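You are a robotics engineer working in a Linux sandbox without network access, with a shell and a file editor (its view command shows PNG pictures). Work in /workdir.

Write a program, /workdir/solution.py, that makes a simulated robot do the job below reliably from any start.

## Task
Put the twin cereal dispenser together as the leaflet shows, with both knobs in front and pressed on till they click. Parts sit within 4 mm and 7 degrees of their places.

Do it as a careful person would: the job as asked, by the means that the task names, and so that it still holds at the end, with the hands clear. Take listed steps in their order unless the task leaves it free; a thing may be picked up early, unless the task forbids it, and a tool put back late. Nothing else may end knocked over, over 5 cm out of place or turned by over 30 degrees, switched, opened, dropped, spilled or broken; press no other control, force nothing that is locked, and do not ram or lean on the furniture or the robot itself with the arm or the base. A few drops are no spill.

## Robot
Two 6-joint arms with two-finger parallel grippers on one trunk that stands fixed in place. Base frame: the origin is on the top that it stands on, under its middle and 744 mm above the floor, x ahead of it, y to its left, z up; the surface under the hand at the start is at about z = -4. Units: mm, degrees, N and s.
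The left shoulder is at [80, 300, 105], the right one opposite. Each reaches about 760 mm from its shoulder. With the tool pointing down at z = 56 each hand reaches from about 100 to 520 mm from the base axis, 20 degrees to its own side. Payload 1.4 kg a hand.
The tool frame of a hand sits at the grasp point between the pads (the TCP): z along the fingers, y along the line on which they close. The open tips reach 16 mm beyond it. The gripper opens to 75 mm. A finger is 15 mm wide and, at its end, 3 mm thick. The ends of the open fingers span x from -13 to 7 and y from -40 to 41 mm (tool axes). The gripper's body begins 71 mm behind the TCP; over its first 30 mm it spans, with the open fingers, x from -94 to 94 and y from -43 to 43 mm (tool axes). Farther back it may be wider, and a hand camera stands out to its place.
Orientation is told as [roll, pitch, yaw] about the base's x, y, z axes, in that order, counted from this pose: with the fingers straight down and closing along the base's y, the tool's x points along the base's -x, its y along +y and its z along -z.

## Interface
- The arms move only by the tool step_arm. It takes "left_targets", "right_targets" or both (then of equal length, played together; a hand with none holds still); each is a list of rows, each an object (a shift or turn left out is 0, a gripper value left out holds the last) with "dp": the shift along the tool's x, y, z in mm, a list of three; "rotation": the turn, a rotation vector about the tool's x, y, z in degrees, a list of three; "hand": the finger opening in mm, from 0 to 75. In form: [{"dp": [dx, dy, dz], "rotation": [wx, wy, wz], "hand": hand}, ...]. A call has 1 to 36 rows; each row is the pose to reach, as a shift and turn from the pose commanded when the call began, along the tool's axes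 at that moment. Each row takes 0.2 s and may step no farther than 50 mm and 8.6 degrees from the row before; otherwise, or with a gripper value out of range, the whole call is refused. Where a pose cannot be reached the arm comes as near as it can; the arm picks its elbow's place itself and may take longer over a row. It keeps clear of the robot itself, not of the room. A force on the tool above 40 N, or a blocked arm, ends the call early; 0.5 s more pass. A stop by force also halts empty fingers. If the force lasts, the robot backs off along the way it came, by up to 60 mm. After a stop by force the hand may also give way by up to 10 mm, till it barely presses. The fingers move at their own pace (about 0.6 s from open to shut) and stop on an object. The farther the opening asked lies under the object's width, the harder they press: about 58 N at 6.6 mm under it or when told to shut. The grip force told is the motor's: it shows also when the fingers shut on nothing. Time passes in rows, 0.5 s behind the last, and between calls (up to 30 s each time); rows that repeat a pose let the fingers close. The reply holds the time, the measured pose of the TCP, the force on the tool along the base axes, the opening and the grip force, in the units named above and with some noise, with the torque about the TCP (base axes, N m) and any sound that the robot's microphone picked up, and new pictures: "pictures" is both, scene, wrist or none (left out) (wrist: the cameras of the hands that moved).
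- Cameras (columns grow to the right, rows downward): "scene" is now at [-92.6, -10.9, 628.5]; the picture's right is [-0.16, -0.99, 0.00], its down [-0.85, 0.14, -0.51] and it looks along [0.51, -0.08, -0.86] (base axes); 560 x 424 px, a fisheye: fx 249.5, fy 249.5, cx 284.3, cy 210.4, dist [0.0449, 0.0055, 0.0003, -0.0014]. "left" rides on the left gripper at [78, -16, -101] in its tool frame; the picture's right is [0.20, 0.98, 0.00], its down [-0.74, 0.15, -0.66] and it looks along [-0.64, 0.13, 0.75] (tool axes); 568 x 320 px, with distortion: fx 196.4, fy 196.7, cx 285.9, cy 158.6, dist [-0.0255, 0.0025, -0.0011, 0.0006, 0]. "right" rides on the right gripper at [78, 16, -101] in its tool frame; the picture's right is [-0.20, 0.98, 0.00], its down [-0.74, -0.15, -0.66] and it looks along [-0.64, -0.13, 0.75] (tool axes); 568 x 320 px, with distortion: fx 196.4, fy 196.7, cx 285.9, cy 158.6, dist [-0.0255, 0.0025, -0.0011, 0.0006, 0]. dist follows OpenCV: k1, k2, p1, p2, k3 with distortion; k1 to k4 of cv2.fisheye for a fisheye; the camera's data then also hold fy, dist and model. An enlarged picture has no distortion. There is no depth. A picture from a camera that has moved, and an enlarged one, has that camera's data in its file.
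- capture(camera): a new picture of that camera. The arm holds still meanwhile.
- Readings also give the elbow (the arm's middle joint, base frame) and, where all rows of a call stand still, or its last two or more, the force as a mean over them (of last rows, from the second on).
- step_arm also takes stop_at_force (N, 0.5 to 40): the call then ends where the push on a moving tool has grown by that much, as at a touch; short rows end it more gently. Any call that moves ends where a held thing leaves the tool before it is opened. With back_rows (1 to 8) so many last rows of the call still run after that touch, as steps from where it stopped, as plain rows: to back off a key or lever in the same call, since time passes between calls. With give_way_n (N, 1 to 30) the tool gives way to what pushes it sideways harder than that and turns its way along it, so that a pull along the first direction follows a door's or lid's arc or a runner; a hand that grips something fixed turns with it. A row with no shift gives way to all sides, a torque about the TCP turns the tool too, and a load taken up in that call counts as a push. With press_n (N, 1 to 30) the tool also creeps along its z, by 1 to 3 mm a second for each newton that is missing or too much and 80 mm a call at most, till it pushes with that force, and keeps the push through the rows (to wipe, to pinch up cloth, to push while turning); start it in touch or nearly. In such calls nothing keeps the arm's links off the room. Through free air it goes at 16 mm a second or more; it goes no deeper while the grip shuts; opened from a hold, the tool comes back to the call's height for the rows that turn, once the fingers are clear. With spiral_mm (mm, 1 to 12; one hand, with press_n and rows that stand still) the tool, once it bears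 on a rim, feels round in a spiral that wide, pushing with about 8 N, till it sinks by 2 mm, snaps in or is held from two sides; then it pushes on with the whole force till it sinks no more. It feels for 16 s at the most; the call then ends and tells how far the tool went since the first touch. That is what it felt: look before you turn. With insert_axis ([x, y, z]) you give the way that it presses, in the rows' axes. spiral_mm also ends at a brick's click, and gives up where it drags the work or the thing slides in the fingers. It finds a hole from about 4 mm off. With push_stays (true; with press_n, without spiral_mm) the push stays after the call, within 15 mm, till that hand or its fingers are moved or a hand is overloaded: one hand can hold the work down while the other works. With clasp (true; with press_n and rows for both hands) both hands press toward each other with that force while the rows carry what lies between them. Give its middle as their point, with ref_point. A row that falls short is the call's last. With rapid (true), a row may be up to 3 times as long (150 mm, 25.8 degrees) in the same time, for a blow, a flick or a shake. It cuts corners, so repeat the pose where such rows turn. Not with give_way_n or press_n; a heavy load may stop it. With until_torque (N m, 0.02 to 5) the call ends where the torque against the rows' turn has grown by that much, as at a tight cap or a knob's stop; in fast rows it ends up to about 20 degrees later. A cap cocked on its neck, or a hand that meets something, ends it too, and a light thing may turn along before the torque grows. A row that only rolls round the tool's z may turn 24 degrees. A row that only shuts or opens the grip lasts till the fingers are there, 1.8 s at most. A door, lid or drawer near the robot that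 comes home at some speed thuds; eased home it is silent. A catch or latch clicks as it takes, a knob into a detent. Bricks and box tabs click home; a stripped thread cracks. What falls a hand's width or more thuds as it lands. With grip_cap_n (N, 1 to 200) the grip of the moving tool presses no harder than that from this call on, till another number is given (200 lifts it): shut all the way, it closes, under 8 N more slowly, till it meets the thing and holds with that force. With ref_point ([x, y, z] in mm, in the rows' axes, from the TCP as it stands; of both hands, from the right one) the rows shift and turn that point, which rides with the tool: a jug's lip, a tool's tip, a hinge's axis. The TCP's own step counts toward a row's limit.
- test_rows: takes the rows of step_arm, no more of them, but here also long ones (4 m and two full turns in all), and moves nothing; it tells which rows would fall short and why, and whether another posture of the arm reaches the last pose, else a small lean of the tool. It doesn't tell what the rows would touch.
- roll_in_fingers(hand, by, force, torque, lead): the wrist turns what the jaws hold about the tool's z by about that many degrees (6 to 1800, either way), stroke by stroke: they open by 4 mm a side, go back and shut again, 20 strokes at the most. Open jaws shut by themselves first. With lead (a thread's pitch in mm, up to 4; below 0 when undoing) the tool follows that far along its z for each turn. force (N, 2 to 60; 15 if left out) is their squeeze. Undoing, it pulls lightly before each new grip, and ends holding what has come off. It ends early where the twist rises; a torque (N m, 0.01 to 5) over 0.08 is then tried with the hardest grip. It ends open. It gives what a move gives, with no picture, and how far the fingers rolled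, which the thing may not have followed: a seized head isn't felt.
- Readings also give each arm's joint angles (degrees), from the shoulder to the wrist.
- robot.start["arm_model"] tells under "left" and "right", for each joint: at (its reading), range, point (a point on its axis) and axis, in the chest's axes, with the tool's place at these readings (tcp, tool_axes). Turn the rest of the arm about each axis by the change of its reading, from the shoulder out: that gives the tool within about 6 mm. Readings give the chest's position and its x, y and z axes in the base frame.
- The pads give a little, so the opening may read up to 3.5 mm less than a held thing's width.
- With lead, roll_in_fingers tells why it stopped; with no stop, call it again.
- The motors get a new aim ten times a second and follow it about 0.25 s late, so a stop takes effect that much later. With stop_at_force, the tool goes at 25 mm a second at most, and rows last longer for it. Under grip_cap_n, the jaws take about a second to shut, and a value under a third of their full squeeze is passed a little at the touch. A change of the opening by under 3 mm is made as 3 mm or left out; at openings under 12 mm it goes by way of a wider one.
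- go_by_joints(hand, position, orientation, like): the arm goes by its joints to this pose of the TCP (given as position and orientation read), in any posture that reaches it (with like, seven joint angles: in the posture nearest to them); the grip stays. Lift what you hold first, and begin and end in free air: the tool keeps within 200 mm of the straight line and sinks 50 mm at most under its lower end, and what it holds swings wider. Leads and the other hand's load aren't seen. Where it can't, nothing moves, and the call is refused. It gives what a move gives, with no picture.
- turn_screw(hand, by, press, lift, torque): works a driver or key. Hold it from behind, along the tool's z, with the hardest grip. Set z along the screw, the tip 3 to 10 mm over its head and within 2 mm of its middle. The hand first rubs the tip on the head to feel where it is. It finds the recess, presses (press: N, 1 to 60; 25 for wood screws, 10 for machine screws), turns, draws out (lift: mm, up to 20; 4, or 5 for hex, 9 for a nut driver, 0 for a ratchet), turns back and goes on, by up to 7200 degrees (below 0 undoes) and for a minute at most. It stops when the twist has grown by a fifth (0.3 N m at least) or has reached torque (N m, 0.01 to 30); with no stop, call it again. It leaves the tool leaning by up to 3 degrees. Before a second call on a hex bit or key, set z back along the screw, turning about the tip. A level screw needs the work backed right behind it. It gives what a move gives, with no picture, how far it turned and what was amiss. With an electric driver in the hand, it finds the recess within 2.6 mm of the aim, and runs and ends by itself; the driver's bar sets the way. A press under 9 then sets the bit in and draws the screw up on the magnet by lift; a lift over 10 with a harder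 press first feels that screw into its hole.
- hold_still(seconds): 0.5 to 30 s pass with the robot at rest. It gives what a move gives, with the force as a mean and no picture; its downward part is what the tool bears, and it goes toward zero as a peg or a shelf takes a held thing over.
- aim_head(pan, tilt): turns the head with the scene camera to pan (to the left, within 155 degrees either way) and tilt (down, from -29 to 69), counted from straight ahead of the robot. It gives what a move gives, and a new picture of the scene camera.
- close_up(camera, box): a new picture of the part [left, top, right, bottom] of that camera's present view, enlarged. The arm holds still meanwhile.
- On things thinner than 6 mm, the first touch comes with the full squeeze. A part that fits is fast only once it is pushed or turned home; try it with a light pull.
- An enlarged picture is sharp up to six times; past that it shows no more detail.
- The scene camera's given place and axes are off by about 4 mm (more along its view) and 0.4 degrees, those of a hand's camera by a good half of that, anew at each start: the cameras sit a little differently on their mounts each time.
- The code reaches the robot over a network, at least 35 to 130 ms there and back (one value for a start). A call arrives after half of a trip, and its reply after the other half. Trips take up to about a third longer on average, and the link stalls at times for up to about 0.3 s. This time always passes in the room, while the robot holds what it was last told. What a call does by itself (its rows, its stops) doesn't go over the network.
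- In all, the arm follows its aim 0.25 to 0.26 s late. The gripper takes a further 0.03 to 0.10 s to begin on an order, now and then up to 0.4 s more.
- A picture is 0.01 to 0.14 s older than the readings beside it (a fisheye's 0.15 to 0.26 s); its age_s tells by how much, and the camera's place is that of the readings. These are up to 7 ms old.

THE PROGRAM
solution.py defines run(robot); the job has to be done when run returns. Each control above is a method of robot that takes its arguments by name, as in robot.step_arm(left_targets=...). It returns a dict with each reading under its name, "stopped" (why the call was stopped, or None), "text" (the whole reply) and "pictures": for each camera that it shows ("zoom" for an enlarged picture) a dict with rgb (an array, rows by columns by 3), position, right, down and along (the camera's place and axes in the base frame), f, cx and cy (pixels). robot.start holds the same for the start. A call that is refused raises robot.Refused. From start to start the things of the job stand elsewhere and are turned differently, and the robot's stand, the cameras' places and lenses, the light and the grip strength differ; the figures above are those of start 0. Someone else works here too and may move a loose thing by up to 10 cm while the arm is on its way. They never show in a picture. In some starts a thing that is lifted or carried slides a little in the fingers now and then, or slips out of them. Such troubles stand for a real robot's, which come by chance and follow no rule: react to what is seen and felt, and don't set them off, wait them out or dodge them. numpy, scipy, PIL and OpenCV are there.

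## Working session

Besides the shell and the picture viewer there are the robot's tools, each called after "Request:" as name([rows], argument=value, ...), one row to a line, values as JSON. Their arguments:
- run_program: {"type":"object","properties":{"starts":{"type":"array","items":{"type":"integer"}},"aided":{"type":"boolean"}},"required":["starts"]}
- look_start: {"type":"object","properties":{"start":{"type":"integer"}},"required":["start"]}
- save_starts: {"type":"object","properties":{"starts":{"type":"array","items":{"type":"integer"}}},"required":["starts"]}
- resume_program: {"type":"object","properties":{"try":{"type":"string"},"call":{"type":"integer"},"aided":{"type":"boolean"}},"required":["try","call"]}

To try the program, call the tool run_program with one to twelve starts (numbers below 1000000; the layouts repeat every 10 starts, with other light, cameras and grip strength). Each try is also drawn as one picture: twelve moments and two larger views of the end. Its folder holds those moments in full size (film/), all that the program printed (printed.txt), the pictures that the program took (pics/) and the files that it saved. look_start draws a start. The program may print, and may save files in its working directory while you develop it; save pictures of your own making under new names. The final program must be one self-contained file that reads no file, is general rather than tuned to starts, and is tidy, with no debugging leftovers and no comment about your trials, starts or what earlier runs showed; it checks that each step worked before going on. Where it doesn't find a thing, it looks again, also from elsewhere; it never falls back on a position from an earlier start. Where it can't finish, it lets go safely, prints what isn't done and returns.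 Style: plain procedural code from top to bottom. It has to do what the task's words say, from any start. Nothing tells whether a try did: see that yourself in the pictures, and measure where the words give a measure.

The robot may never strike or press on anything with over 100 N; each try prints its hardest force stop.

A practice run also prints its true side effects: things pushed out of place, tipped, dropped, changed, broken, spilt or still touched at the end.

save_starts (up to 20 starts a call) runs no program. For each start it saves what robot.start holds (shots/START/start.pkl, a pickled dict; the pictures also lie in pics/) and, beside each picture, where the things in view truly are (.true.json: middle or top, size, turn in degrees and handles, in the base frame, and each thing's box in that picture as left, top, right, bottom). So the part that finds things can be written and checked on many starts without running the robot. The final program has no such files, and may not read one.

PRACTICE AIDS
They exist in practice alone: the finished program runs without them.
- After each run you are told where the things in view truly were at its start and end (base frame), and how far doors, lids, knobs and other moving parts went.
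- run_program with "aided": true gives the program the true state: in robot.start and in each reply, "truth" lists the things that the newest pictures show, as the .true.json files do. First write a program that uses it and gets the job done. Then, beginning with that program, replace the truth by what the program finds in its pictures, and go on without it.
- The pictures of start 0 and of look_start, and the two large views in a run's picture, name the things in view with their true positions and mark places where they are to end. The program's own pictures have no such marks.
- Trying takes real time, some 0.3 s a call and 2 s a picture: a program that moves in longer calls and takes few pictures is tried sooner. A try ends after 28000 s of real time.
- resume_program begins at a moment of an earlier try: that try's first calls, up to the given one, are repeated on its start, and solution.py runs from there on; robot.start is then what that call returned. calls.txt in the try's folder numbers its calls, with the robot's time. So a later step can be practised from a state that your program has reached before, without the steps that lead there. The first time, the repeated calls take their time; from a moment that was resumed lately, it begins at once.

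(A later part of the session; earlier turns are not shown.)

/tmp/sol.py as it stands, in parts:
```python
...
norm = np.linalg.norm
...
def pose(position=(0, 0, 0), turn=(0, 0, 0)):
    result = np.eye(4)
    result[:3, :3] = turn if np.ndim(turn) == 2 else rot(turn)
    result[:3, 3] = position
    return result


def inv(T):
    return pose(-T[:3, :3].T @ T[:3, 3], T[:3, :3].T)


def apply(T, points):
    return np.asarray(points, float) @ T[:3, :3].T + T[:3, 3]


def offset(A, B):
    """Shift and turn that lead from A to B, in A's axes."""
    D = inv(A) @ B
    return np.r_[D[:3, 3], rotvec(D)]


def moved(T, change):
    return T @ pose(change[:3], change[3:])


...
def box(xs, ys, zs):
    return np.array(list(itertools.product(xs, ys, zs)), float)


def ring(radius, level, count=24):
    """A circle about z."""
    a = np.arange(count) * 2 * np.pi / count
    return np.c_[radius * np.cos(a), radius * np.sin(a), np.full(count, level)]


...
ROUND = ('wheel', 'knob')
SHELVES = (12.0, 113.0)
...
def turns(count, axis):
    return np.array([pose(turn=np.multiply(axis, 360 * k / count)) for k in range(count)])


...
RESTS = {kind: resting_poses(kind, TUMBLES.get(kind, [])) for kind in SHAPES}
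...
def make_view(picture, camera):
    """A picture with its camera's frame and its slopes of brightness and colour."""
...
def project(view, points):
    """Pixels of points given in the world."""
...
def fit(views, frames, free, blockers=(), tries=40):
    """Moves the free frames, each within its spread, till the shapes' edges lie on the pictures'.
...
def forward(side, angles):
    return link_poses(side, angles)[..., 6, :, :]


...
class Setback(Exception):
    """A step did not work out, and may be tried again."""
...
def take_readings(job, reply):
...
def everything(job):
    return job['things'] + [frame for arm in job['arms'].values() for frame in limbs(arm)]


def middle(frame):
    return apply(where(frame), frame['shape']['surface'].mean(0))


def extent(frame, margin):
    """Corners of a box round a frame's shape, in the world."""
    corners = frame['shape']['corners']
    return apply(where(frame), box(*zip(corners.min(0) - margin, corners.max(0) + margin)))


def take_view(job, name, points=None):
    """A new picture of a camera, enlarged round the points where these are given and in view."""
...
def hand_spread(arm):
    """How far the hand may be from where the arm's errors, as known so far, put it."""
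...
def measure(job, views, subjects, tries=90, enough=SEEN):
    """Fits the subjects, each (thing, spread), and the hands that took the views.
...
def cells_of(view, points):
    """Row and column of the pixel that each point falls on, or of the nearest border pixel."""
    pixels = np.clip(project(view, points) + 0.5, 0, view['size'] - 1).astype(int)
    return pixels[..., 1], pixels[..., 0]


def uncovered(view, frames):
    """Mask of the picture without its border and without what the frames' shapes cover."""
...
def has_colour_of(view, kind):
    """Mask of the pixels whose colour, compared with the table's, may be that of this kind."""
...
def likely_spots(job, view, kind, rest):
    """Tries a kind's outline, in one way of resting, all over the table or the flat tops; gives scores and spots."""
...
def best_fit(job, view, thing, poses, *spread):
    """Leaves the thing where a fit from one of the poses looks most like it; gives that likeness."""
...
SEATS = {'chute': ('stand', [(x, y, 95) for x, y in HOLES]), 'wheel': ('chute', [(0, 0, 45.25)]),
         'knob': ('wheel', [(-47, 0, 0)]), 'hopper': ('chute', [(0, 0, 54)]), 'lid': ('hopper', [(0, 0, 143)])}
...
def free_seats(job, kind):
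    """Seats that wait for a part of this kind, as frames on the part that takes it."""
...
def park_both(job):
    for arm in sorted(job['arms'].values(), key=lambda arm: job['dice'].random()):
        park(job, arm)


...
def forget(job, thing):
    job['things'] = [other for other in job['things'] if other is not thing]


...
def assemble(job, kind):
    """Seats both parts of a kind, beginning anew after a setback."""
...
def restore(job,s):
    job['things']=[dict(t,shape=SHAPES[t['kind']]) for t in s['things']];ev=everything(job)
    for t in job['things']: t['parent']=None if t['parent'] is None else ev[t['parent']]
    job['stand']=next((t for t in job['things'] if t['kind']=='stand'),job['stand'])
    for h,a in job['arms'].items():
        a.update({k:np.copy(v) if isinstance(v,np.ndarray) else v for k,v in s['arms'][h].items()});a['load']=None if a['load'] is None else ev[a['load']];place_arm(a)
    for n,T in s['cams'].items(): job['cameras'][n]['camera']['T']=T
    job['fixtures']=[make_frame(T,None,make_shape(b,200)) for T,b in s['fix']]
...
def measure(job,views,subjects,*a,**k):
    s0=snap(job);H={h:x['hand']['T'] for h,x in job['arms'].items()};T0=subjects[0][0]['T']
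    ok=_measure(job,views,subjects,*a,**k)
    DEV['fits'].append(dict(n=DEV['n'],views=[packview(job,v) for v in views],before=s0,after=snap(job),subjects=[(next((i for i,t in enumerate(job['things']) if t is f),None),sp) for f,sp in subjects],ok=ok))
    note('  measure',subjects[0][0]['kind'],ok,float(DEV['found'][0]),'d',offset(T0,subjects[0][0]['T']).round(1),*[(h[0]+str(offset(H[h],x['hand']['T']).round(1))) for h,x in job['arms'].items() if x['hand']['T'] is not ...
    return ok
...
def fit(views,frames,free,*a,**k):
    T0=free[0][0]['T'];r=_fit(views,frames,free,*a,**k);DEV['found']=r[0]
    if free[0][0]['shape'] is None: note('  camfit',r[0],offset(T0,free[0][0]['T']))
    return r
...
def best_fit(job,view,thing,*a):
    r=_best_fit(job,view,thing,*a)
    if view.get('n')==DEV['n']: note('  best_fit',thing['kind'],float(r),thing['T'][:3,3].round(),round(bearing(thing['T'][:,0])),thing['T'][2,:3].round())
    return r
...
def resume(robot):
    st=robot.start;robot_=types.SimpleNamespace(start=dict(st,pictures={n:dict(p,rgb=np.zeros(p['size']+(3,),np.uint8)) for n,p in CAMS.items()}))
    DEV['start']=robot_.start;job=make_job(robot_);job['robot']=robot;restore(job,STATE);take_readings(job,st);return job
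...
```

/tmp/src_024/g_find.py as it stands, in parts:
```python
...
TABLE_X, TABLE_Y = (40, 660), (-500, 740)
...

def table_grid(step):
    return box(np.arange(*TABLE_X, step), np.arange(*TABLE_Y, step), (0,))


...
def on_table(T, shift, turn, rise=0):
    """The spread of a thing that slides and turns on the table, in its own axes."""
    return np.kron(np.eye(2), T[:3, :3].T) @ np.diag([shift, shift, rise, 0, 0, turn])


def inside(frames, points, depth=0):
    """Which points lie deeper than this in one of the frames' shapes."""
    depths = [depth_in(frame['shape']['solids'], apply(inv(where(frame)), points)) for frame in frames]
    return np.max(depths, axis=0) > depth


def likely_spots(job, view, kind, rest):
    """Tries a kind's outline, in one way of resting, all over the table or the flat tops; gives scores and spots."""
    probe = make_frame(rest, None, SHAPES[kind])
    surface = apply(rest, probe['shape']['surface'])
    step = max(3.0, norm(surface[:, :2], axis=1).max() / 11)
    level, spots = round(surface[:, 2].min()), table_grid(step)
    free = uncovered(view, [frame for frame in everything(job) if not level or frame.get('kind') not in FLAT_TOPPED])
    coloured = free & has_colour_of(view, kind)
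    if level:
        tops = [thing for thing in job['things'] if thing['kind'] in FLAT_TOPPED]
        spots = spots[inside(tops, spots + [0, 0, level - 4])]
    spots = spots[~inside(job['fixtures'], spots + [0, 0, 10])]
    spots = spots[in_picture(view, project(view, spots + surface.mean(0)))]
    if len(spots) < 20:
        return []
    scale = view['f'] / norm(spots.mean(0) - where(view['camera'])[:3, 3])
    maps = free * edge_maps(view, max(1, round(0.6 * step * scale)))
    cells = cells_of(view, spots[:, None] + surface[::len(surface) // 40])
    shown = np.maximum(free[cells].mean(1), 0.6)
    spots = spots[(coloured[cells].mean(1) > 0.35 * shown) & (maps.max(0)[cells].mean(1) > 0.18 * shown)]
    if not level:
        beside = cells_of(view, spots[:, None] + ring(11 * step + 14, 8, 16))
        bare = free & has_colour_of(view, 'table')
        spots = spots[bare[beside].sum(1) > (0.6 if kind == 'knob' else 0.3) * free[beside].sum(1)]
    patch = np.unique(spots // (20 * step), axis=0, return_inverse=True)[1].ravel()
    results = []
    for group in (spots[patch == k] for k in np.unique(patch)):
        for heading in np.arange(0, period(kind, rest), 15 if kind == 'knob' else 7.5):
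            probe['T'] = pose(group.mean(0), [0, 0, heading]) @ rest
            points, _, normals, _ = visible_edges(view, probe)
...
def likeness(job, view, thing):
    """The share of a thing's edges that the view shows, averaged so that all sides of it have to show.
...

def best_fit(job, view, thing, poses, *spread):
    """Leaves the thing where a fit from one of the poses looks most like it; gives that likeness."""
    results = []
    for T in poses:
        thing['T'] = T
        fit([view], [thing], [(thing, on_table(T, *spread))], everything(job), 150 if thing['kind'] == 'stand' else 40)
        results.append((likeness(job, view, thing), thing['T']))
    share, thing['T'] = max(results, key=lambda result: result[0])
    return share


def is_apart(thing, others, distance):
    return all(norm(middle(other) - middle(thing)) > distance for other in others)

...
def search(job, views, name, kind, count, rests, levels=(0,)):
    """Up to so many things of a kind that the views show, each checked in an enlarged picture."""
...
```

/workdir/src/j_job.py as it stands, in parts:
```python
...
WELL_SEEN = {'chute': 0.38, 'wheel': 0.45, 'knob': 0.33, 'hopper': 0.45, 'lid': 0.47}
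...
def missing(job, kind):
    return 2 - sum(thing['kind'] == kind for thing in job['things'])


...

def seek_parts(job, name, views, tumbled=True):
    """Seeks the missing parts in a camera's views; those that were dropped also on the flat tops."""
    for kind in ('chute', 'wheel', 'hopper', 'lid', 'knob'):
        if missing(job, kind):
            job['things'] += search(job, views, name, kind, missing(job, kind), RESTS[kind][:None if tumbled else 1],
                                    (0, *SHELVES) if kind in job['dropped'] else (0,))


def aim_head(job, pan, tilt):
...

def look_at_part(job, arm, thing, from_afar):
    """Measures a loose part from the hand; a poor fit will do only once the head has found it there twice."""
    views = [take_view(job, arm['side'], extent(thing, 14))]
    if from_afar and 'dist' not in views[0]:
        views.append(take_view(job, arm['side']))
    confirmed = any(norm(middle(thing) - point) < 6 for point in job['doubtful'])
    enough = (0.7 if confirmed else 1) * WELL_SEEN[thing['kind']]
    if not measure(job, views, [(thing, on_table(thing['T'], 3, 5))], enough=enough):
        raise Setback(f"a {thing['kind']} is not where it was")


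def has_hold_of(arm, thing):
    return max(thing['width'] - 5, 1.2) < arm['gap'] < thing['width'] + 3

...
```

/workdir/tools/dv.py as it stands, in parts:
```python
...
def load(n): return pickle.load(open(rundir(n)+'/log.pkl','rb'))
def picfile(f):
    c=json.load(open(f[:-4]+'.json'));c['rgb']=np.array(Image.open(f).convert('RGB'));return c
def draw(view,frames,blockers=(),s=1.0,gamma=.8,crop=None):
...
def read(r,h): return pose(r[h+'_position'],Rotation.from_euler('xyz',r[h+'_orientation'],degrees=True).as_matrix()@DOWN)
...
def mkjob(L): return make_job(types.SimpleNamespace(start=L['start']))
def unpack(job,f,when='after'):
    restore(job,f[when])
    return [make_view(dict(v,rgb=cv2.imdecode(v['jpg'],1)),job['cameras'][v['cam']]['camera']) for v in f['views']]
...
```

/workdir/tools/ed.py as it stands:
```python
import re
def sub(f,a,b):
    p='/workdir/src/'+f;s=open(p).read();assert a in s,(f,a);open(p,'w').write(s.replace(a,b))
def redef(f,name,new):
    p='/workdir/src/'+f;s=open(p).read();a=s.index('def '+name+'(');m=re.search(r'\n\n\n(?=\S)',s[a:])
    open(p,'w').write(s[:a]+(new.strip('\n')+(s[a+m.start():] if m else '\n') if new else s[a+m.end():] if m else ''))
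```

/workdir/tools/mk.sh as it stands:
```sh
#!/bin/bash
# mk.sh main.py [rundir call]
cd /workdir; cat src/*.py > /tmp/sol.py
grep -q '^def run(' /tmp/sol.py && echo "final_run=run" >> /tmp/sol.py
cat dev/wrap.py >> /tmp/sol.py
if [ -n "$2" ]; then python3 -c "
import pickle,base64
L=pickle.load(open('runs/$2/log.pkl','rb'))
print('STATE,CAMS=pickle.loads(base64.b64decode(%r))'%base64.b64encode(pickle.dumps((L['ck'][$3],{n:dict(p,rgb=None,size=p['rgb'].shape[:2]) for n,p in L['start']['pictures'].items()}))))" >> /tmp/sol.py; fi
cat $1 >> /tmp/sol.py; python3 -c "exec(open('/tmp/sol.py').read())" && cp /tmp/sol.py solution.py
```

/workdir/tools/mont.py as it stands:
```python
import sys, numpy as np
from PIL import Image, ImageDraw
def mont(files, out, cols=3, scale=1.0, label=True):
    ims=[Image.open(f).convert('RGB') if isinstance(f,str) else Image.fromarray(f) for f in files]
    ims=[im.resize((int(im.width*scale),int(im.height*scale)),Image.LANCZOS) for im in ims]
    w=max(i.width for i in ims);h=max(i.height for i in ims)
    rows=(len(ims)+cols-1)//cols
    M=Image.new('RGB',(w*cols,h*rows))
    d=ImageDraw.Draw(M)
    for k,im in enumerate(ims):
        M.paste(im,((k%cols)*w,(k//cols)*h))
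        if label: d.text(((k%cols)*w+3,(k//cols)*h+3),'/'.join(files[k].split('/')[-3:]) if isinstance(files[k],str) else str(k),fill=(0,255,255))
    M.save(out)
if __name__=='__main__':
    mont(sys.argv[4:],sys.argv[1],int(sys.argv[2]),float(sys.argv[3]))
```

```bash
cd /workdir && cat > dev/t23.py <<'E'
exec(open('tools/dv.py').read())
import os
from multiprocessing import Pool
def one(d):
    out=[]
    L=pickle.load(open(d+'/log.pkl','rb'));job=mkjob(L)
    n0=min(L['ck']);restore(job,L['ck'][n0]);cam=job['cameras']['scene']['camera']
    for th in [t for t in job['things'] if t['kind']=='knob']:
        for f in sorted(glob.glob(d+'/pics/0[0-9]*_zoom.png')):
            c=json.load(open(f[:-4]+'.json'))
            if norm(c['position']-cam['T'][:3,3])>30: continue
            v=dict(c,camera=cam)
            if norm(project(v,extent(th,12)).mean(0)-[280,280])>60: continue
            v=make_view(picfile(f),cam);T=th['T']
            a=best_fit(job,v,th,[T],3,5);b=best_fit(job,v,th,[th['T']@pose(turn=[0,0,180])],3,5);th['T']=T
            out.append('H%.2f/%+.3f'%(a,a-b))
        out.append('|')
    for f in L['fits']:
        i=f['subjects'][0][0]
        if i is not None and f['after']['things'][i]['kind']=='knob' and f['after']['things'][i]['parent'] is None and f['ok'] and len(f['views'])>1:
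            v=unpack(job,f)[0];th=job['things'][i]
            a=best_fit(job,v,th,[th['T']],3,5);b=best_fit(job,v,th,[th['T']@pose(turn=[0,0,180])],3,5)
            out.append('%+.2f'%(a-b))
    return d[5:]+' '+' '.join(out)
with Pool(2) as p:
    for r in p.imap(one,sorted(os.path.dirname(f) for f in glob.glob('runs/02[3-9]*/log.pkl'))): print(r)
E
OMP_NUM_THREADS=1 python3 dev/t23.py
```

```text
023_start200 H0.48/+0.049 H0.47/+0.045 H0.63/+0.177 H0.50/+0.050 H0.63/+0.171 | H0.46/+0.088 H0.47/+0.096 | +0.06 +0.07
023_start201 H0.52/+0.044 H0.51/+0.036 H0.52/+0.075 H0.50/+0.048 H0.52/+0.075 | H0.42/+0.037 | +0.07 +0.06 +0.06 +0.11
023_start202 H0.55/+0.145 H0.55/+0.138 | H0.51/+0.115 H0.52/+0.111 | +0.01 +0.20 +0.07 +0.05
023_start203 H0.44/+0.086 H0.45/+0.091 H0.53/+0.166 H0.53/+0.153 H0.45/+0.086 H0.53/+0.159 | H0.52/+0.095 H0.52/+0.094 | +0.05 +0.05
023_start204 H0.65/+0.169 H0.65/+0.158 | H0.53/+0.125 H0.52/+0.128 | +0.07 +0.18 +0.05
023_start205 H0.54/+0.128 H0.55/+0.126 | H0.57/+0.139 H0.57/+0.155 | +0.09 +0.06 +0.08
023_start206 H0.56/+0.154 H0.55/+0.142 | H0.56/+0.135 H0.55/+0.129 | +0.06 +0.11 +0.06
023_start207 H0.49/+0.099 H0.49/+0.098 | H0.52/+0.086 H0.52/+0.089 H0.52/+0.094 | +0.05 +0.07
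023_start208 H0.50/+0.121 H0.50/+0.122 | H0.48/+0.064 H0.52/+0.069 | +0.07 +0.13 +0.06
024_start210 H0.51/+0.098 H0.50/+0.074 H0.63/+0.172 H0.53/+0.088 H0.63/+0.175 | H0.45/+0.084 H0.46/+0.088 | +0.04 +0.08
024_start211 H0.54/+0.050 H0.54/+0.046 H0.54/+0.075 H0.51/+0.050 H0.54/+0.076 | H0.48/+0.114 H0.48/+0.118 | +0.06 +0.07 +0.05
024_start212 H0.53/+0.139 H0.53/+0.134 | H0.52/+0.157 H0.52/+0.152 | +0.06 +0.13 +0.07
024_start213 H0.46/+0.072 H0.46/+0.088 H0.54/+0.159 H0.46/+0.088 H0.54/+0.159 | H0.53/+0.097 H0.52/+0.097 | +0.04 +0.05
024_start214 H0.65/+0.189 H0.65/+0.195 | H0.54/+0.152 H0.55/+0.155 | +0.07 +0.14 +0.05
024_start215 H0.60/+0.158 H0.59/+0.168 | H0.55/+0.129 H0.55/+0.127 | +0.07 +0.06
024_start216 H0.55/+0.142 H0.56/+0.139 | H0.52/+0.118 H0.53/+0.119 | +0.05 +0.05 +0.05
024_start217 H0.53/+0.090 H0.53/+0.088 | H0.50/+0.099 H0.51/+0.101 | +0.05 +0.06
024_start218 H0.54/+0.076 H0.54/+0.080 | H0.51/+0.125 H0.50/+0.122 | +0.05 +0.10 +0.05
024_start219 H0.53/+0.067 H0.53/+0.070 | H0.53/+0.120 H0.53/+0.127 | +0.07 +0.07
024_start229 H0.54/+0.124 H0.54/+0.126 | H0.52/+0.063 H0.51/+0.060 | +0.06 +0.06
025_start220 H0.41/+0.029 H0.43/+0.078 H0.61/+0.172 H0.39/+0.027 H0.61/+0.166 | H0.43/+0.081 H0.44/+0.080 | +0.05 +0.06
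025_start221 H0.56/+0.055 H0.54/+0.054 H0.53/+0.077 H0.53/+0.049 H0.53/+0.074 | H0.42/+0.028 | +0.06 +0.06
025_start222 H0.54/+0.129 H0.53/+0.124 | H0.57/+0.144 H0.57/+0.144 | +0.19 +0.06 +0.08
025_start223 H0.47/+0.084 H0.47/+0.087 H0.53/+0.158 H0.46/+0.084 H0.54/+0.155 | H0.52/+0.088 H0.52/+0.086 | +0.06 +0.03
025_start224 H0.61/+0.165 H0.61/+0.168 | H0.53/+0.151 H0.52/+0.156 | +0.07 +0.15 +0.07
025_start225 H0.60/+0.161 H0.60/+0.180 | H0.54/+0.127 H0.54/+0.128 | +0.08 +0.07
025_start226 H0.56/+0.148 H0.55/+0.143 | H0.52/+0.122 H0.52/+0.121 | +0.03 +0.07 +0.05
025_start227 H0.54/+0.101 H0.56/+0.105 | H0.50/+0.097 H0.50/+0.095 | +0.05 +0.07
025_start228 H0.52/+0.068 H0.52/+0.065 | H0.51/+0.117 H0.50/+0.112 | +0.06 +0.10 +0.06 +0.05 +0.07 +0.07 +0.08 +0.06
025_start249 H0.51/+0.060 H0.51/+0.058 | H0.53/+0.123 H0.54/+0.128 | +0.05 +0.03 +0.07
```

```bash
cd /workdir && cat > /tmp/e.py <<'E'
exec(open('tools/ed.py').read())
redef('g_find.py','best_fit','''
def best_fit(job, view, thing, poses, *spread):
    """Fits a thing from each pose, a round part also end for end; leaves it where its likeness is best, and gives that."""
    results, tries = [], 150 if thing['kind'] == 'stand' else 40
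    for T in poses:
        thing['T'] = T
        for turn in turns(2 if thing['kind'] in ROUND else 1, (0, 0, 1)):
            thing['T'] = thing['T'] @ turn
            fit([view], [thing], [(thing, on_table(thing['T'], *spread))], everything(job), tries)
            results.append((likeness(job, view, thing), thing['T']))
    share, thing['T'] = max(results, key=lambda result: result[0])
    return share
'''.replace('leaves it where its likeness is best, and gives that','leaves it at its best likeness, and gives that'))
E
python3 /tmp/e.py; sed -n '480,503p;865,884p' runs/025_start224/calls.txt | cut -c1-150; cat > /tmp/a.py <<'E'
exec(open('tools/dv.py').read())
L=load((25,224));job=mkjob(L);restore(job,L['ck'][767]);cam=job['cameras']['scene']['camera']
for n in (482,484,486):
    e=L['log'][n-1];print(n,e[1],e[3].get('right_position'),e[3].get('right_orientation'),e[3].get('heard'))
e=L['log'][483];T0=forward('right',L['log'][482][4]['right']['command'])
for r in e[2]['right_targets']: print(moved(T0,np.r_[r['dp'],r['rotation']])[:3,3].round(),end='')
th=[t for t in job['things'] if t['kind']=='hopper'][-1];print(th['T'])
ims=[]
fs=sorted(glob.glob('runs/025_start224/pics/*_zoom.png'),key=lambda f:int(f.split('/')[-1].split('_')[0]))
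for f in fs:
    n=int(f.split('/')[-1].split('_')[0])
    if n<500: continue
    c=json.load(open(f[:-4]+'.json'))
    if norm(c['position']-cam['T'][:3,3])>30: continue
    p=project(dict(c,camera=cam),middle(th))
    if (p>40).all() and (p<520).all() and len(ims)<8:
        v=make_view(picfile(f),cam);print(n,end=' ')
        ims.append(draw(v,[th],[],s=1500/c['f'],crop=(420,420)))
mont(ims,'v/a.png',4)
E
python3 /tmp/a.py
```

```text
480 691.8 s capture
481 693.3 s step_arm
482 695.3 s step_arm
483 695.5 s capture
484 699.4 s step_arm
485 702.0 s hold_still
486 703.3 s step_arm
487 705.3 s step_arm
488 709.5 s step_arm
489 710.4 s go_by_joints
490 710.5 s close_up
491 710.8 s close_up
492 710.9 s close_up
493 711.1 s close_up
494 711.4 s close_up
495 711.5 s close_up
496 711.7 s close_up
497 732.1 s close_up
498 732.6 s close_up
499 733.1 s close_up
500 733.6 s close_up
501 734.2 s close_up
502 734.7 s close_up
503 735.2 s close_up
865 834.3 s test_rows
866 839.4 s step_arm
867 839.5 s close_up
868 839.7 s capture
869 842.4 s step_arm
870 842.5 s close_up
871 845.5 s step_arm
872 848.8 s step_arm
873 852.0 s step_arm
874 855.3 s step_arm
875 858.5 s step_arm
876 862.0 s step_arm
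877 865.2 s step_arm
878 868.5 s step_arm
879 868.7 s close_up
880 869.9 s step_arm
881 872.1 s step_arm
882 874.7 s hold_still
883 880.0 s step_arm
884 880.1 s close_up
482 step_arm [475.5, -266.3, 154.6] [-1.0, -47.5, -18.5] None
484 step_arm [442.7, -240.8, 266.3] [-5.9, -54.8, -3.2] None
486 step_arm [442.7, -241.4, 266.6] [-5.9, -54.8, -3.2] None
[ 478.00 -262.00  178.00][ 472.00 -260.00  181.00][ 469.00 -257.00  197.00][ 464.00 -254.00  212.00][ 459.00 -251.00  227.00][ 453.00 -249.00  242.00][ 447.00 -247.00  256.00][ 440.00 -246.00  271.00][ 442.00 -242.00  270.00][ 444.00 -239.00  269.00][ 444.00 -231.00  276.00][ 444.00 -223.00  282.00][ 444.00 -215.00  289.00][ 443.00 -208.00  295.00][ 442.00 -200.00  301.00][ 441.00 -193.00  308.00][ 439.00 -185.00  314.00][ 438.00 -178.00  320.00][ 436.00 -171.00  326.00][ 434.00 -164.00  332.00][ 431.00 -156.00  337.00][ 428.00 -150.00  343.00][ 425.00 -143.00  348.00][ 422.00 -136.00  354.00][ 425.00 -129.00  349.00][ 428.00 -121.00  344.00][ 430.00 -114.00  339.00][ 433.00 -106.00  334.00][435.00 -99.00 328.00][436.00 -92.00 323.00][438.00 -84.00 317.00][[   0.00    0.25    0.97  453.26]
 [  -0.00    0.97   -0.25 -398.74]
 [  -1.00   -0.00    0.00   55.30]
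 [   0.00    0.00    0.00    1.00]]
536 541 547 817 822 826 934 995 
```

View /workdir/v/a.png

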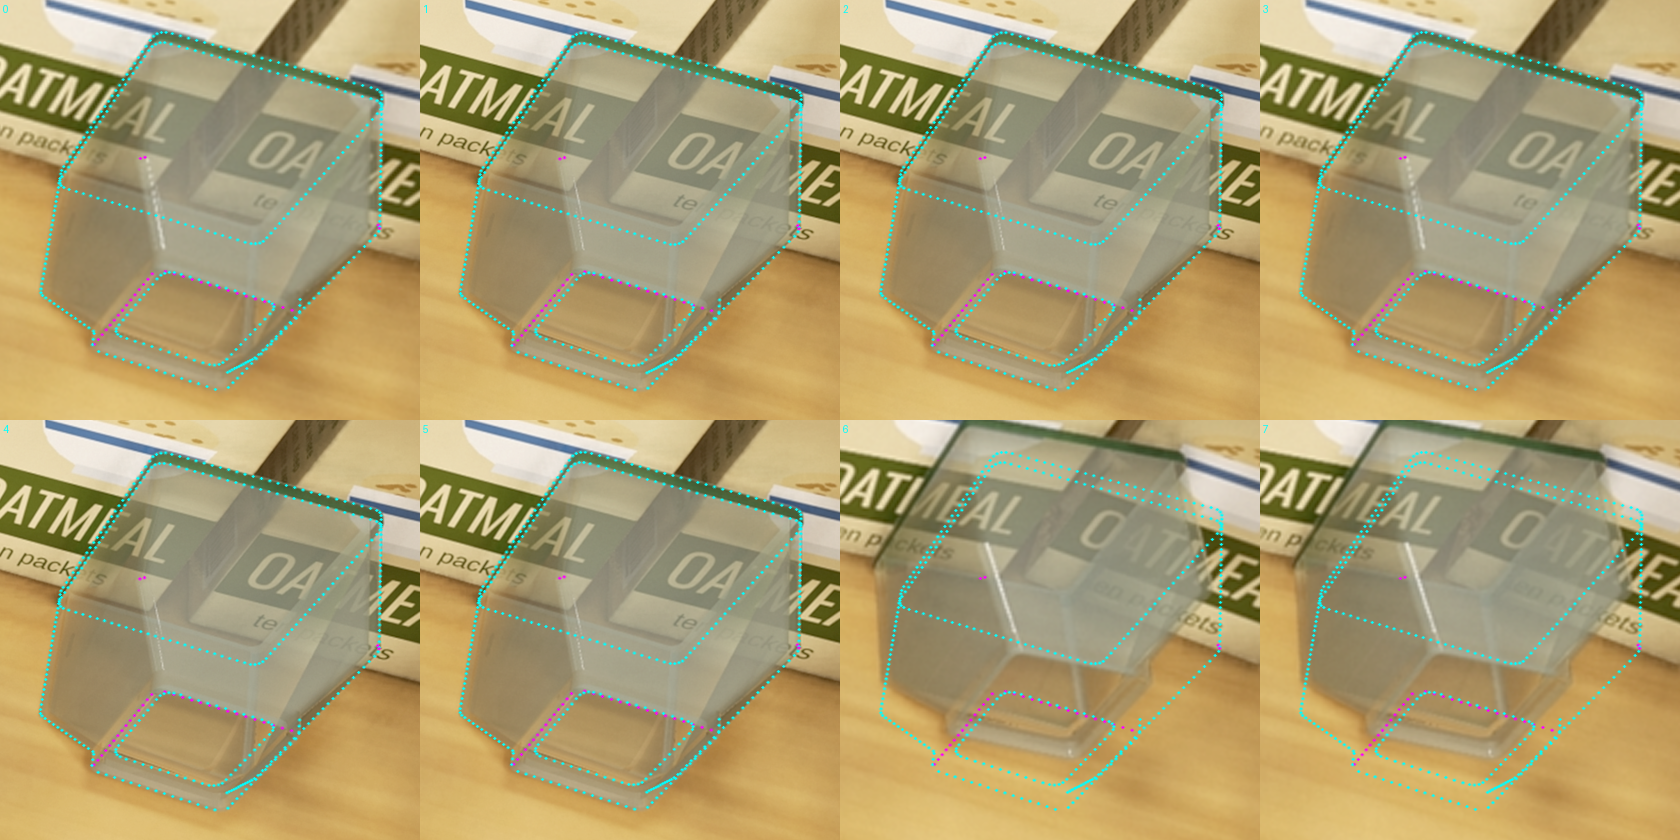

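```bash
cd /workdir && cat > /tmp/a.py <<'E'
exec(open('tools/dv.py').read())
L=load((25,224));job=mkjob(L)
for f in L['fits']:
    i=f['subjects'][0][0]
    if f['n']>700 and f['before']['things'][i]['kind']=='hopper' and f['before']['things'][i]['parent'] is None:
        v=unpack(job,f,'before');th=job['things'][i];T=th['T']
        arm=[a for a in job['arms'].values() if v[0]['camera']['parent'] is a['hand']][0];H=arm['hand']['T']
        r=fit(v,[th],[(arm['hand'],hand_spread(arm)),(th,on_table(T,3,5))],everything(job),0)
        print(f['n'],r[0],offset(inv(H)@T,inv(arm['hand']['T'])@th['T']))
E
python3 /tmp/a.py; for f in runs/0{16,17,21,22,23,24,25}*/notes.txt; do grep -h 'best_fit hopper\|plan hopper' $f | awk -v f=$f '/best_fit/{ if($5>0.35) s=s" "$5 } END{print substr(f,6,12), s}' | python3 -c "
import sys
for l in sys.stdin:
    a=l.split();v=sorted(map(float,a[1:]));print(a[0],v[:6],end='; ')"; done
```

```text
764 [ 0.33] [-0.07 -0.26 -2.91  0.38 -0.34 -0.18]
868 [ 0.30] [-0.66  0.43 -2.64  0.90 -0.02  0.28]
870 [ 0.30] [-0.23 -0.41  2.04  0.35  0.26 -0.04]
879 [ 0.14] [ 0.03  0.40 -0.77  0.80  0.17 -0.07]
900 [ 0.75] [-0.29  1.38 -1.36  0.42  0.24 -0.36]
903 [ 0.70] [-0.02 -0.50 -0.03 -0.05  0.03 -1.66]
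905 [ 0.77] [-1.50  0.72  0.12  0.10  0.00  1.96]
907 [ 0.77] [ 0.49  0.51  0.16  0.11 -0.01 -0.13]
1433 [ 0.16] [-0.27 -1.27 -1.11 -0.03 -0.15  0.68]
1944 [ 0.22] [ 1.19 -0.96 -1.46  0.14 -0.50  0.36]
3175 [ 0.14] [-0.74  1.78 -0.11 -0.05 -0.04 -2.72]
3588 [ 0.08] [-3.44  0.18  1.40 -0.10 -0.05  1.22]
3815 [ 0.10] [ 0.78 -0.80  0.09 -0.11 -0.02 -2.63]
4027 [ 0.14] [ 4.38  0.39 -1.12 -0.10 -0.68  3.77]
4400 [ 0.04] [ 0.43 -2.38 -2.67  0.00 -0.25  1.69]
5458 [ 0.05] [-0.33  0.05 -1.53  0.50  0.50 -0.48]
6034 [ 0.17] [-2.01  1.26 -1.73  0.02 -0.58 -0.38]
7381 [ 0.03] [-0.38 -0.11 -0.91  0.07 -0.12 -0.23]
7775 [ 0.02] [ 0.09  0.36  0.80 -0.01  0.08  0.27]
016_start101 [0.55, 0.58, 0.62, 0.62, 0.62, 0.65]; 016_start102 [0.49, 0.56, 0.64, 0.64, 0.65, 0.65]; 016_start104 [0.46, 0.47, 0.62, 0.62, 0.62, 0.62]; 016_start106 [0.39, 0.39, 0.39, 0.4, 0.4, 0.4]; 016_start107 [0.51, 0.58, 0.61, 0.62, 0.62, 0.7]; 016_start108 [0.53, 0.53, 0.53, 0.53, 0.53, 0.53]; 017_start102 [0.55, 0.62, 0.63, 0.63, 0.63, 0.64]; 017_start106 [0.49, 0.6, 0.61, 0.61, 0.62, 0.62]; 017_start107 [0.54, 0.56, 0.64, 0.64, 0.64, 0.64]; 017_start108 [0.52, 0.53, 0.63, 0.63, 0.63, 0.64]; 017_start110 [0.51, 0.52, 0.57, 0.58, 0.58, 0.58]; 017_start113 [0.43, 0.5, 0.62, 0.62, 0.62, 0.62]; 017_start125 [0.51, 0.55, 0.61, 0.61, 0.64, 0.64]; 017_start129 [0.5, 0.51, 0.51, 0.52, 0.61, 0.62]; 021_start102 [0.65, 0.66, 0.66, 0.66, 0.66, 0.66]; 021_start110 [0.57, 0.66, 0.7, 0.72, 0.73, 0.73]; 021_start112 [0.64, 0.69, 0.7, 0.7, 0.7, 0.7]; 021_start118 [0.55, 0.59, 0.67, 0.67, 0.67, 0.68]; 021_start121 [0.44, 0.59, 0.66, 0.66, 0.66, 0.66]; 021_start129 [0.52, 0.62, 0.69, 0.72, 0.72, 0.72]; 021_start135 [0.56, 0.59, 0.66, 0.66, 0.66, 0.66]; 022_start0/n []; 023_start200 [0.56, 0.68, 0.73, 0.73, 0.74, 0.74]; 023_start201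 [0.48, 0.6, 0.65, 0.65, 0.65, 0.65]; 023_start202 [0.65, 0.68, 0.68, 0.69, 0.69, 0.69]; 023_start203 [0.47, 0.6, 0.71, 0.71, 0.71, 0.72]; 023_start204 [0.54, 0.54, 0.65, 0.65, 0.65, 0.65]; 023_start205 [0.45, 0.54, 0.65, 0.66, 0.66, 0.66]; 023_start206 [0.56, 0.62, 0.68, 0.69, 0.72, 0.72]; 023_start207 [0.48, 0.65, 0.65, 0.65, 0.65, 0.65]; 023_start208 [0.56, 0.57, 0.67, 0.67, 0.67, 0.67]; 024_start210 [0.63, 0.66, 0.71, 0.73, 0.74, 0.74]; 024_start211 [0.53, 0.59, 0.68, 0.68, 0.68, 0.68]; 024_start212 [0.5, 0.65, 0.7, 0.7, 0.7, 0.7]; 024_start213 [0.54, 0.64, 0.7, 0.7, 0.7, 0.7]; 024_start214 [0.58, 0.62, 0.62, 0.63, 0.63, 0.63]; 024_start215 [0.48, 0.51, 0.52, 0.58, 0.69, 0.69]; 024_start216 [0.58, 0.58, 0.71, 0.71, 0.71, 0.71]; 024_start217 [0.54, 0.55, 0.67, 0.67, 0.67, 0.67]; 024_start218 [0.58, 0.59, 0.67, 0.67, 0.67, 0.68]; 024_start219 [0.66, 0.72, 0.75, 0.75, 0.75, 0.75]; 024_start229 [0.51, 0.61, 0.72, 0.73, 0.76, 0.76]; 025_start220 [0.56, 0.64, 0.71, 0.71, 0.71, 0.71]; 025_start221 [0.6, 0.61, 0.69, 0.7, 0.7, 0.72]; 025_start222 [0.61, 0.69, 0.69, 0.69, 0.69, 0.69]; 025_start223 [0.56, 0.56, 0.7, 0.71, 0.72, 0.72]; 025_start224 [0.36, 0.36, 0.36, 0.36, 0.36, 0.36]; 025_start225 [0.58, 0.63, 0.67, 0.67, 0.68, 0.68]; 025_start226 [0.54, 0.59, 0.67, 0.67, 0.67, 0.67]; 025_start227 [0.46, 0.66, 0.66, 0.67, 0.67, 0.68]; 025_start228 [0.57, 0.61, 0.67, 0.67, 0.67, 0.68]; 025_start249 [0.59, 0.69, 0.72, 0.72, 0.72, 0.72]; 
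```

```bash
cd /workdir && cat dev/t3.py; grep 'best_fit hopper' runs/025_start224/notes.txt | awk '$5>0.35' | cut -c1-90 | awk 'NR%3==0' | head -50
```

```text
__name__='x';exec(open('/workdir/dev/t_plan.py').read())
rng=np.random.default_rng(0);job=layout(0)
for kind in SEATS:
    for j in range(2):
        seat=free_seats(job,kind)[0];thing=max(loose_parts(job,kind),key=lambda t:t['T'][1,3])
        if j==0:
          for i,rest in enumerate(RESTS[kind]):
            t0=time.time();o=[]
            if kind=='lid' or not i: continue
            for h in (0,80,180):
                thing.update(T=pose([*rng.uniform((200,100),(215,170)),0],[0,0,h])@rest,parent=None);o.append(chain(job,thing,seat))
            print(kind,i,*o,'%ds'%(time.time()-t0),flush=True)
        thing.update(T=seat['T'],parent=seat['parent'])
51 108s   best_fit hopper 0.64 [ 501. -213.    0.] 71 [0. 0. 1.]
104 185s   best_fit hopper 0.64 [462. 272.   0.] 67 [0. 0. 1.]
218 368s   best_fit hopper 0.64 [ 501. -213.    0.] 71 [0. 0. 1.]
264 442s   best_fit hopper 0.63 [461. 271.   0.] 67 [0. 0. 1.]
417 599s   best_fit hopper 0.63 [ 501. -213.    0.] 71 [0. 0. 1.]
471 680s   best_fit hopper 0.65 [462. 272.   0.] 67 [0. 0. 1.]
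497 710s   best_fit hopper 0.38 [459. 447. 162.] 69 [-0.  0. -1.]
775 795s   best_fit hopper 0.37 [458. 448. 162.] 69 [-0.  0. -1.]
884 880s   best_fit hopper 0.65 [462. 272.   0.] 67 [0. 0. 1.]
949 990s   best_fit hopper 0.36 [458. 448. 162.] 69 [ 0.  0. -1.]
971 1040s   best_fit hopper 0.62 [466. 449. 162.] 69 [ 0.  0. -1.]
1465 1200s   best_fit hopper 0.52 [ 324. -326.  162.] 78 [ 0.  0. -1.]
1964 1335s   best_fit hopper 0.38 [453. -49. 263.] -2 [ 0.  0. -1.]
1986 1375s   best_fit hopper 0.36 [506. 156. 263.] 72 [ 0.  0. -1.]
2823 1578s   best_fit hopper 0.38 [465. 445. 162.] 69 [ 0.  0. -1.]
3186 1674s   best_fit hopper 0.36 [458. 448. 162.] 69 [ 0.  0. -1.]
3197 1707s   best_fit hopper 0.38 [453. 421. 162.] 70 [ 0.  0. -1.]
3608 1840s   best_fit hopper 0.40 [464. 445. 162.] 63 [ 0.  0. -1.]
3619 1864s   best_fit hopper 0.39 [420. 116. 162.] -1 [ 0.  0. -1.]
3847 2013s   best_fit hopper 0.43 [ 51. 259. 150.] 90 [ 0.  0. -1.]
3848 2013s   best_fit hopper 0.61 [ 325. -328.  162.] 78 [ 0.  0. -1.]
4048 2109s   best_fit hopper 0.47 [ 324. -327.  162.] 78 [ 0.  0. -1.]
4071 2155s   best_fit hopper 0.36 [660. 320.  55.] -108 [-1. -0.  0.]
4437 2293s   best_fit hopper 0.47 [462. 447. 162.] 69 [-0.  0. -1.]
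4444 2315s   best_fit hopper 0.41 [473.  81. 168.] 75 [-1. -0.  0.]
5412 2526s   best_fit hopper 0.36 [441. -52. 162.] 2 [ 0.  0. -1.]
5434 2568s   best_fit hopper 0.37 [ 330. -316.  162.] 78 [ 0.  0. -1.]
5449 2592s   best_fit hopper 0.50 [651. 324.  55.] -106 [-1.  0.  0.]
5502 2720s   best_fit hopper 0.39 [508. 152. 263.] 73 [ 0.  0. -1.]
5525 2764s   best_fit hopper 0.44 [607. 241. 150.] 77 [ 0.  0. -1.]
6055 2931s   best_fit hopper 0.40 [440. -53. 162.] 1 [ 0.  0. -1.]
6067 2951s   best_fit hopper 0.42 [ 323. -327.  162.] 78 [ 0.  0. -1.]
6981 3167s   best_fit hopper 0.37 [463. 442. 162.] 67 [-0.  0. -1.]
6992 3191s   best_fit hopper 0.43 [522. 149. 263.] 73 [-0.  0. -1.]
7391 3290s   best_fit hopper 0.36 [458. 448. 162.] 69 [ 0.  0. -1.]
7426 3364s   best_fit hopper 0.43 [462. 165. 263.] 74 [ 0.  0. -1.]
```

```bash
cd /workdir && cat > /tmp/a.py <<'E'
exec(open('tools/dv.py').read())
L=load((25,224));job=mkjob(L);restore(job,L['ck'][882]);cam=job['cameras']['scene']['camera']
take_readings(job,L['log'][889][3]);take_readings(job,L['log'][882][3])
th=[t for t in job['things'] if t['kind']=='hopper'][-1];forget(job,th)
v=make_view(picfile('runs/025_start224/pics/934_zoom.png'),cam)
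rest=RESTS['hopper'][1]
print([(round(s,2),T[:2,3]) for s,T in likely_spots(job,v,'hopper',rest)[:5]])
print(best_fit(job,v,th,[pose([557,-419,0],[0,0,h])@rest for h in (-20,-10,0)],4,6),th['T'])
free=uncovered(v,everything(job));bare=free&has_colour_of(v,'table')
surface=apply(rest,th['shape']['surface']);step=norm(surface[:,:2],axis=1).max()/11
spots=np.array([[557,-419,0.]]);beside=cells_of(v,spots[:,None]+ring(11*step+14,8,16));print(step,bare[beside].sum(1),free[beside].sum(1))
cells=cells_of(v,spots[:,None]+surface[::len(surface)//40]);print((free&has_colour_of(v,'hopper'))[cells].mean(),free[cells].mean())
mont([draw(v,[th],[],s=1.3),(np.dstack([bare]*3)*255).astype(np.uint8)],'v/a.png',2)
E
python3 /tmp/a.py
```

```text
[(np.float64(0.16), array([ 477.93, -159.39])), (np.float64(0.16), array([ 575.25, -175.61])), (np.float64(0.15), array([ 477.93, -167.50])), (np.float64(0.15), array([ 510.37, -491.89])), (np.float64(0.15), array([ 575.25, -175.61]))]
0.5372624727418382 [[   0.00    0.10    1.00  484.00]
 [  -0.00    1.00   -0.10 -412.17]
 [  -1.00   -0.00    0.00   55.30]
 [   0.00    0.00    0.00    1.00]]
8.10984189372886 [ 12] [ 16]
1.0 1.0
```

View /workdir/v/a.png

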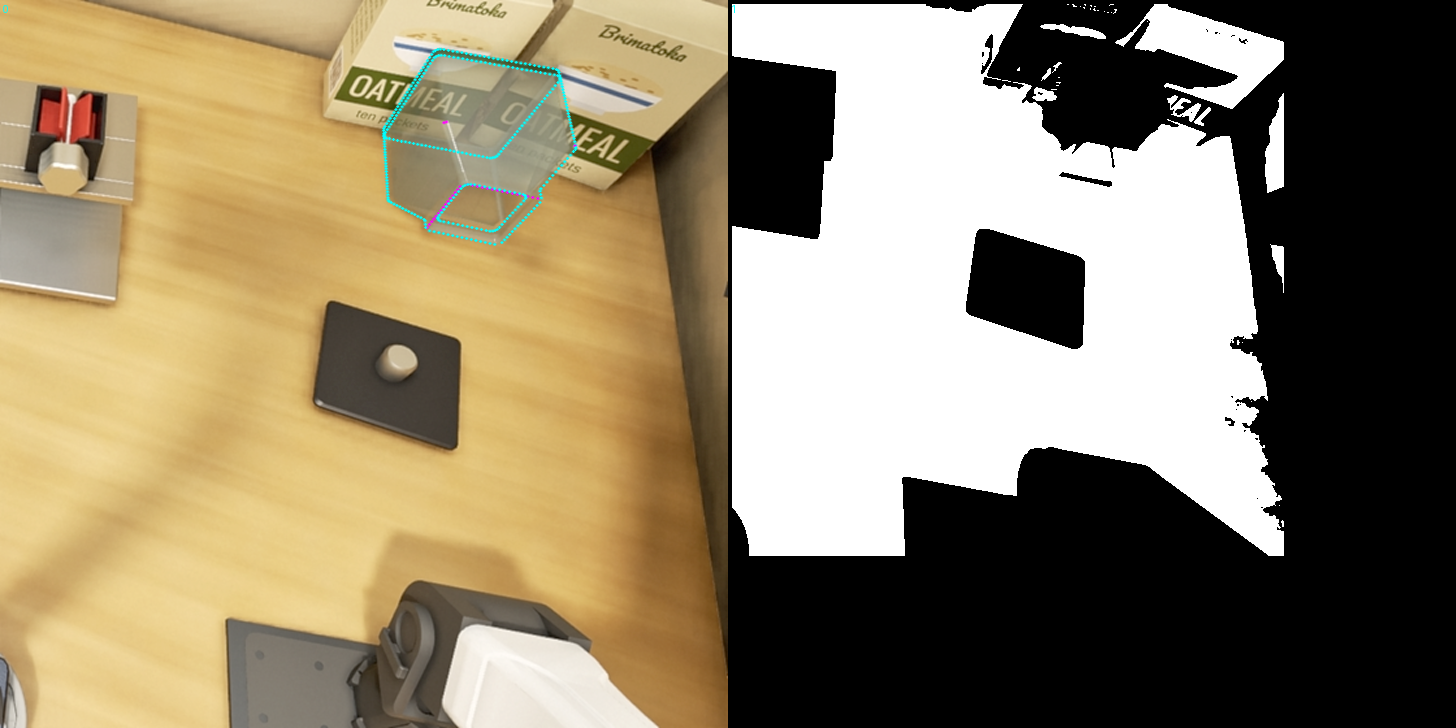

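```bash
cd /workdir && cat > /tmp/e.py <<'E'
exec(open('tools/ed.py').read())
sub('g_find.py',"spots = spots[~inside(job['fixtures'], spots + [0, 0, 10])]","spots = spots[~inside(job['fixtures'], spots + [0, 0, 100], 10 * step - 30)]")
redef('j_job.py','seek_parts','''
def seek_parts(job, name, views, tumbled=True):
    """Seeks the missing parts in a camera's views; small ones that were dropped also on the flat tops."""
    for kind in ('chute', 'wheel', 'hopper', 'lid', 'knob'):
        if missing(job, kind):
            job['things'] += search(job, views, name, kind, missing(job, kind), RESTS[kind][:None if tumbled else 1],
                                    (0, *SHELVES) if kind in job['dropped'] and kind != 'hopper' else (0,))
''')
redef('j_job.py','look_at_part','''
def look_at_part(job, arm, thing, from_afar):
    """Measures a loose part from the hand; once the head has found it there twice, a poor fit close by will do."""
    views = [take_view(job, arm['side'], extent(thing, 14))]
    if from_afar and 'dist' not in views[0]:
        views.append(take_view(job, arm['side']))
    subjects, enough = [(thing, on_table(thing['T'], 3, 5))], WELL_SEEN[thing['kind']]
    if measure(job, views, subjects, enough=enough):
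        return
    confirmed = any(norm(middle(thing) - point) < 10 for point in job['doubtful'])
    if not (confirmed and measure(job, views, subjects, 0, 0.6 * enough)):
        raise Setback(f"a {thing['kind']} is not where it was")
''')
E
python3 /tmp/e.py; grep -n 'note(' src/j_job.py | head -3; for f in dev/m[1-5].py; do echo "== $f"; cat $f; done
```

```text
58:    note('table', bearing(T[:, 0]), near, right, left)
145:            note('SETBACK', setback)
217:    note('watching', watching, arm['posture'].round())
== dev/m1.py
def dev_run(robot):
    job=make_job(robot);find_everything(job);vs_truth(job)
    for arm in job['arms'].values(): calibrate(job,arm);park(job,arm)
    for kind in ('chute','wheel'):
        checkpoint(job,kind)
        for _ in range(4):
            if free_seats(job,kind): install(job,kind)
    checkpoint(job,'knob')
== dev/m2.py
def dev_run(robot):
    job=resume(robot)
    for a in job['arms'].values(): a['doubt']+=np.diag(ERROR_SPREAD**2)*.1
    arm=job['arms']['left']
    wheel=max((t for t in job['things'] if t['kind']=='wheel'),key=lambda t:where(t)[1,3])
    for _ in range(2): measure(job,[take_view(job,'left',extent(wheel,30))],[(wheel,SEATED['wheel'])])
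    seat=make_frame(pose([-47,0,0],[-rotvec(wheel['T'])[0],0,0]),wheel)
    thing=max((t for t in job['things'] if t['kind']=='knob'),key=lambda t:where(t)[1,3])
    plan=plan_transfer(job,thing,[seat],[arm]);pick(job,plan)
    travel(job, arm, joints_for(arm['side'], off_seat('knob', seat, 16.5 + 22) @ inv(thing['T'])))
    note('watch',watch(job,job['arms']['right'],where(seat)[:3,3],(200,330),(10,45)))
    cams=['left','right','scene']
    look_at_seat(job, arm, thing, seat, cams)
    line_up(job, arm, thing, seat, cams)
    checkpoint(job,'lined')
    for k in range(6):
        go_on(job,arm,where(seat)[:3,0]*5)
        note('push',offset(where(seat),where(thing)),arm['force'])
        if k%2: look_at_seat(job, arm, thing, seat, cams);note('seen',offset(where(seat),where(thing)));checkpoint(job,'pushed')
== dev/m3.py
def dev_run(robot):
    job=resume(robot);arm=job['arms']['left'];thing=arm['load']
    wheel=max((t for t in job['things'] if t['kind']=='wheel'),key=lambda t:where(t)[1,3])
    press_on(job,arm,thing);let_go(job,arm,wheel)
    for kind in ('knob','hopper','lid'):
        for _ in range(4):
            checkpoint(job,kind)
            if free_seats(job,kind): install(job,kind)
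== dev/m4.py
def dev_run(robot):
    job=make_job(robot);arm=job['arms']['left'];anchor(job,arm);rng=np.random.default_rng(0);out=[]
    while len(out)<500:
        r,a,z,h,l=rng.uniform((70,-110,15,-120,-15),(300,110,140,120,60))
        q=joints_for('left',tool_pose(BASE['left']*[1,1,0]+rot([0,0,a])@[r,0,z],a+h,l))
        if joint_room(q)<4 or abs(q[4])>75: continue
        c=clearance(dict(job,fixtures=[]),arm,q,55)[0]
        if c<0 or (c>30 and r>230): continue
        ch=[offset(forward('left',arm['command']),T) for T in forward('left',np.linspace(arm['command'],q,13)[1:])]
        try: t=robot.test_rows(left_targets=[{'dp':x[:3].tolist(),'rotation':x[3:].tolist()} for x in ch])['text']
        except robot.Refused as e: t='REFUSED '+str(e)
        out.append((q,t))
    pickle.dump(out,open('self.pkl','wb'))
== dev/m5.py
def dev_run(robot):
    job=make_job(robot)
    for arm in job['arms'].values():
        move_to(job, arm, tool_pose(arm['hand']['T'][:3, 3] + [0, 0, 200], 0, 30), 15)
    park_both(job)
    import re
    res={}
    cands=[('right',h,l,t) for h in(11,26) for l in(-8,0,8) for t in (0,-15)]
    cands+=[('left',h,l,t) for h in(-4,11,26) for l in(-15,-30,-45) for t in(0,-15)]
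    cands+=[('left',h,l,t) for h in(176,191) for l in(30,45,60) for t in(0,15)]
    cands+=[('left',h,l,t) for h in(-94,-109) for l in(20,40) for t in(-15,15)]
    for side,h,l,t in cands:
        arm=job['arms'][side];out=[]
        for z in(15,35,55):
            Ts=[pose([114+dx,-204+dy,z],rot([0,0,h])@rot([t,0,0])@rot([0,-l,0])@DOWN) for dx in(20,10,0,-10,-20) for dy in(20,10,0,-10,-20)]
            q=joints_for(side,np.array(Ts))
            if z==15: info=(joint_room(q[12]),clearance(job,arm,q[12],55)[0])
            rows=rows_for(arm,np.vstack([np.linspace(arm['command'],q[0],9)[1:],q]))
            tx=call(job,'test_rows',**{side+'_targets':rows})['text']
            m=re.search(r'fall short: row ([\d, ]+)',tx);bad=[int(x) for x in m.group(1).replace(' ','').split(',') if x] if m else []
            out.append(np.isin(np.arange(9,34),bad).reshape(5,5))
        res[side,h,l,t]=np.array(out),info
    pickle.dump(res,open('res.pkl','wb'))
```

```bash
cd /workdir && cat > /tmp/e.py <<'E'
exec(open('tools/ed.py').read())
sub('g_find.py',"spots + [0, 0, 100], 10 * step - 30)]","spots + [0, 0, 100], radius / 2)]")
sub('g_find.py',"""    step = max(3.0, norm(surface[:, :2], axis=1).max() / 11)
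    level, spots = round(surface[:, 2].min()), table_grid(step)
""","""    radius = max(33.0, norm(surface[:, :2], axis=1).max())
    level, step = round(surface[:, 2].min()), radius / 11
    spots = box(np.arange(*TABLE_X, step), np.arange(*TABLE_Y, step), (0,))
""")
sub('g_find.py',"ring(11 * step + 14, 8, 16)","ring(radius + 14, 8, 16)")
redef('g_find.py','table_grid','')
E
python3 /tmp/e.py; grep -n table_grid src/*; cat > dev/m6.py <<'E'
def dev_run(robot):
    job=resume(robot);job['walls']=job['fixtures'][3:];job['dropped']=list(SEATS)
    for kind in SEATS:
        if free_seats(job,kind): assemble(job,kind)
    park_both(job)
E
tools/mk.sh dev/m6.py 025_start224 487 && echo ok
```

```text
ok
```

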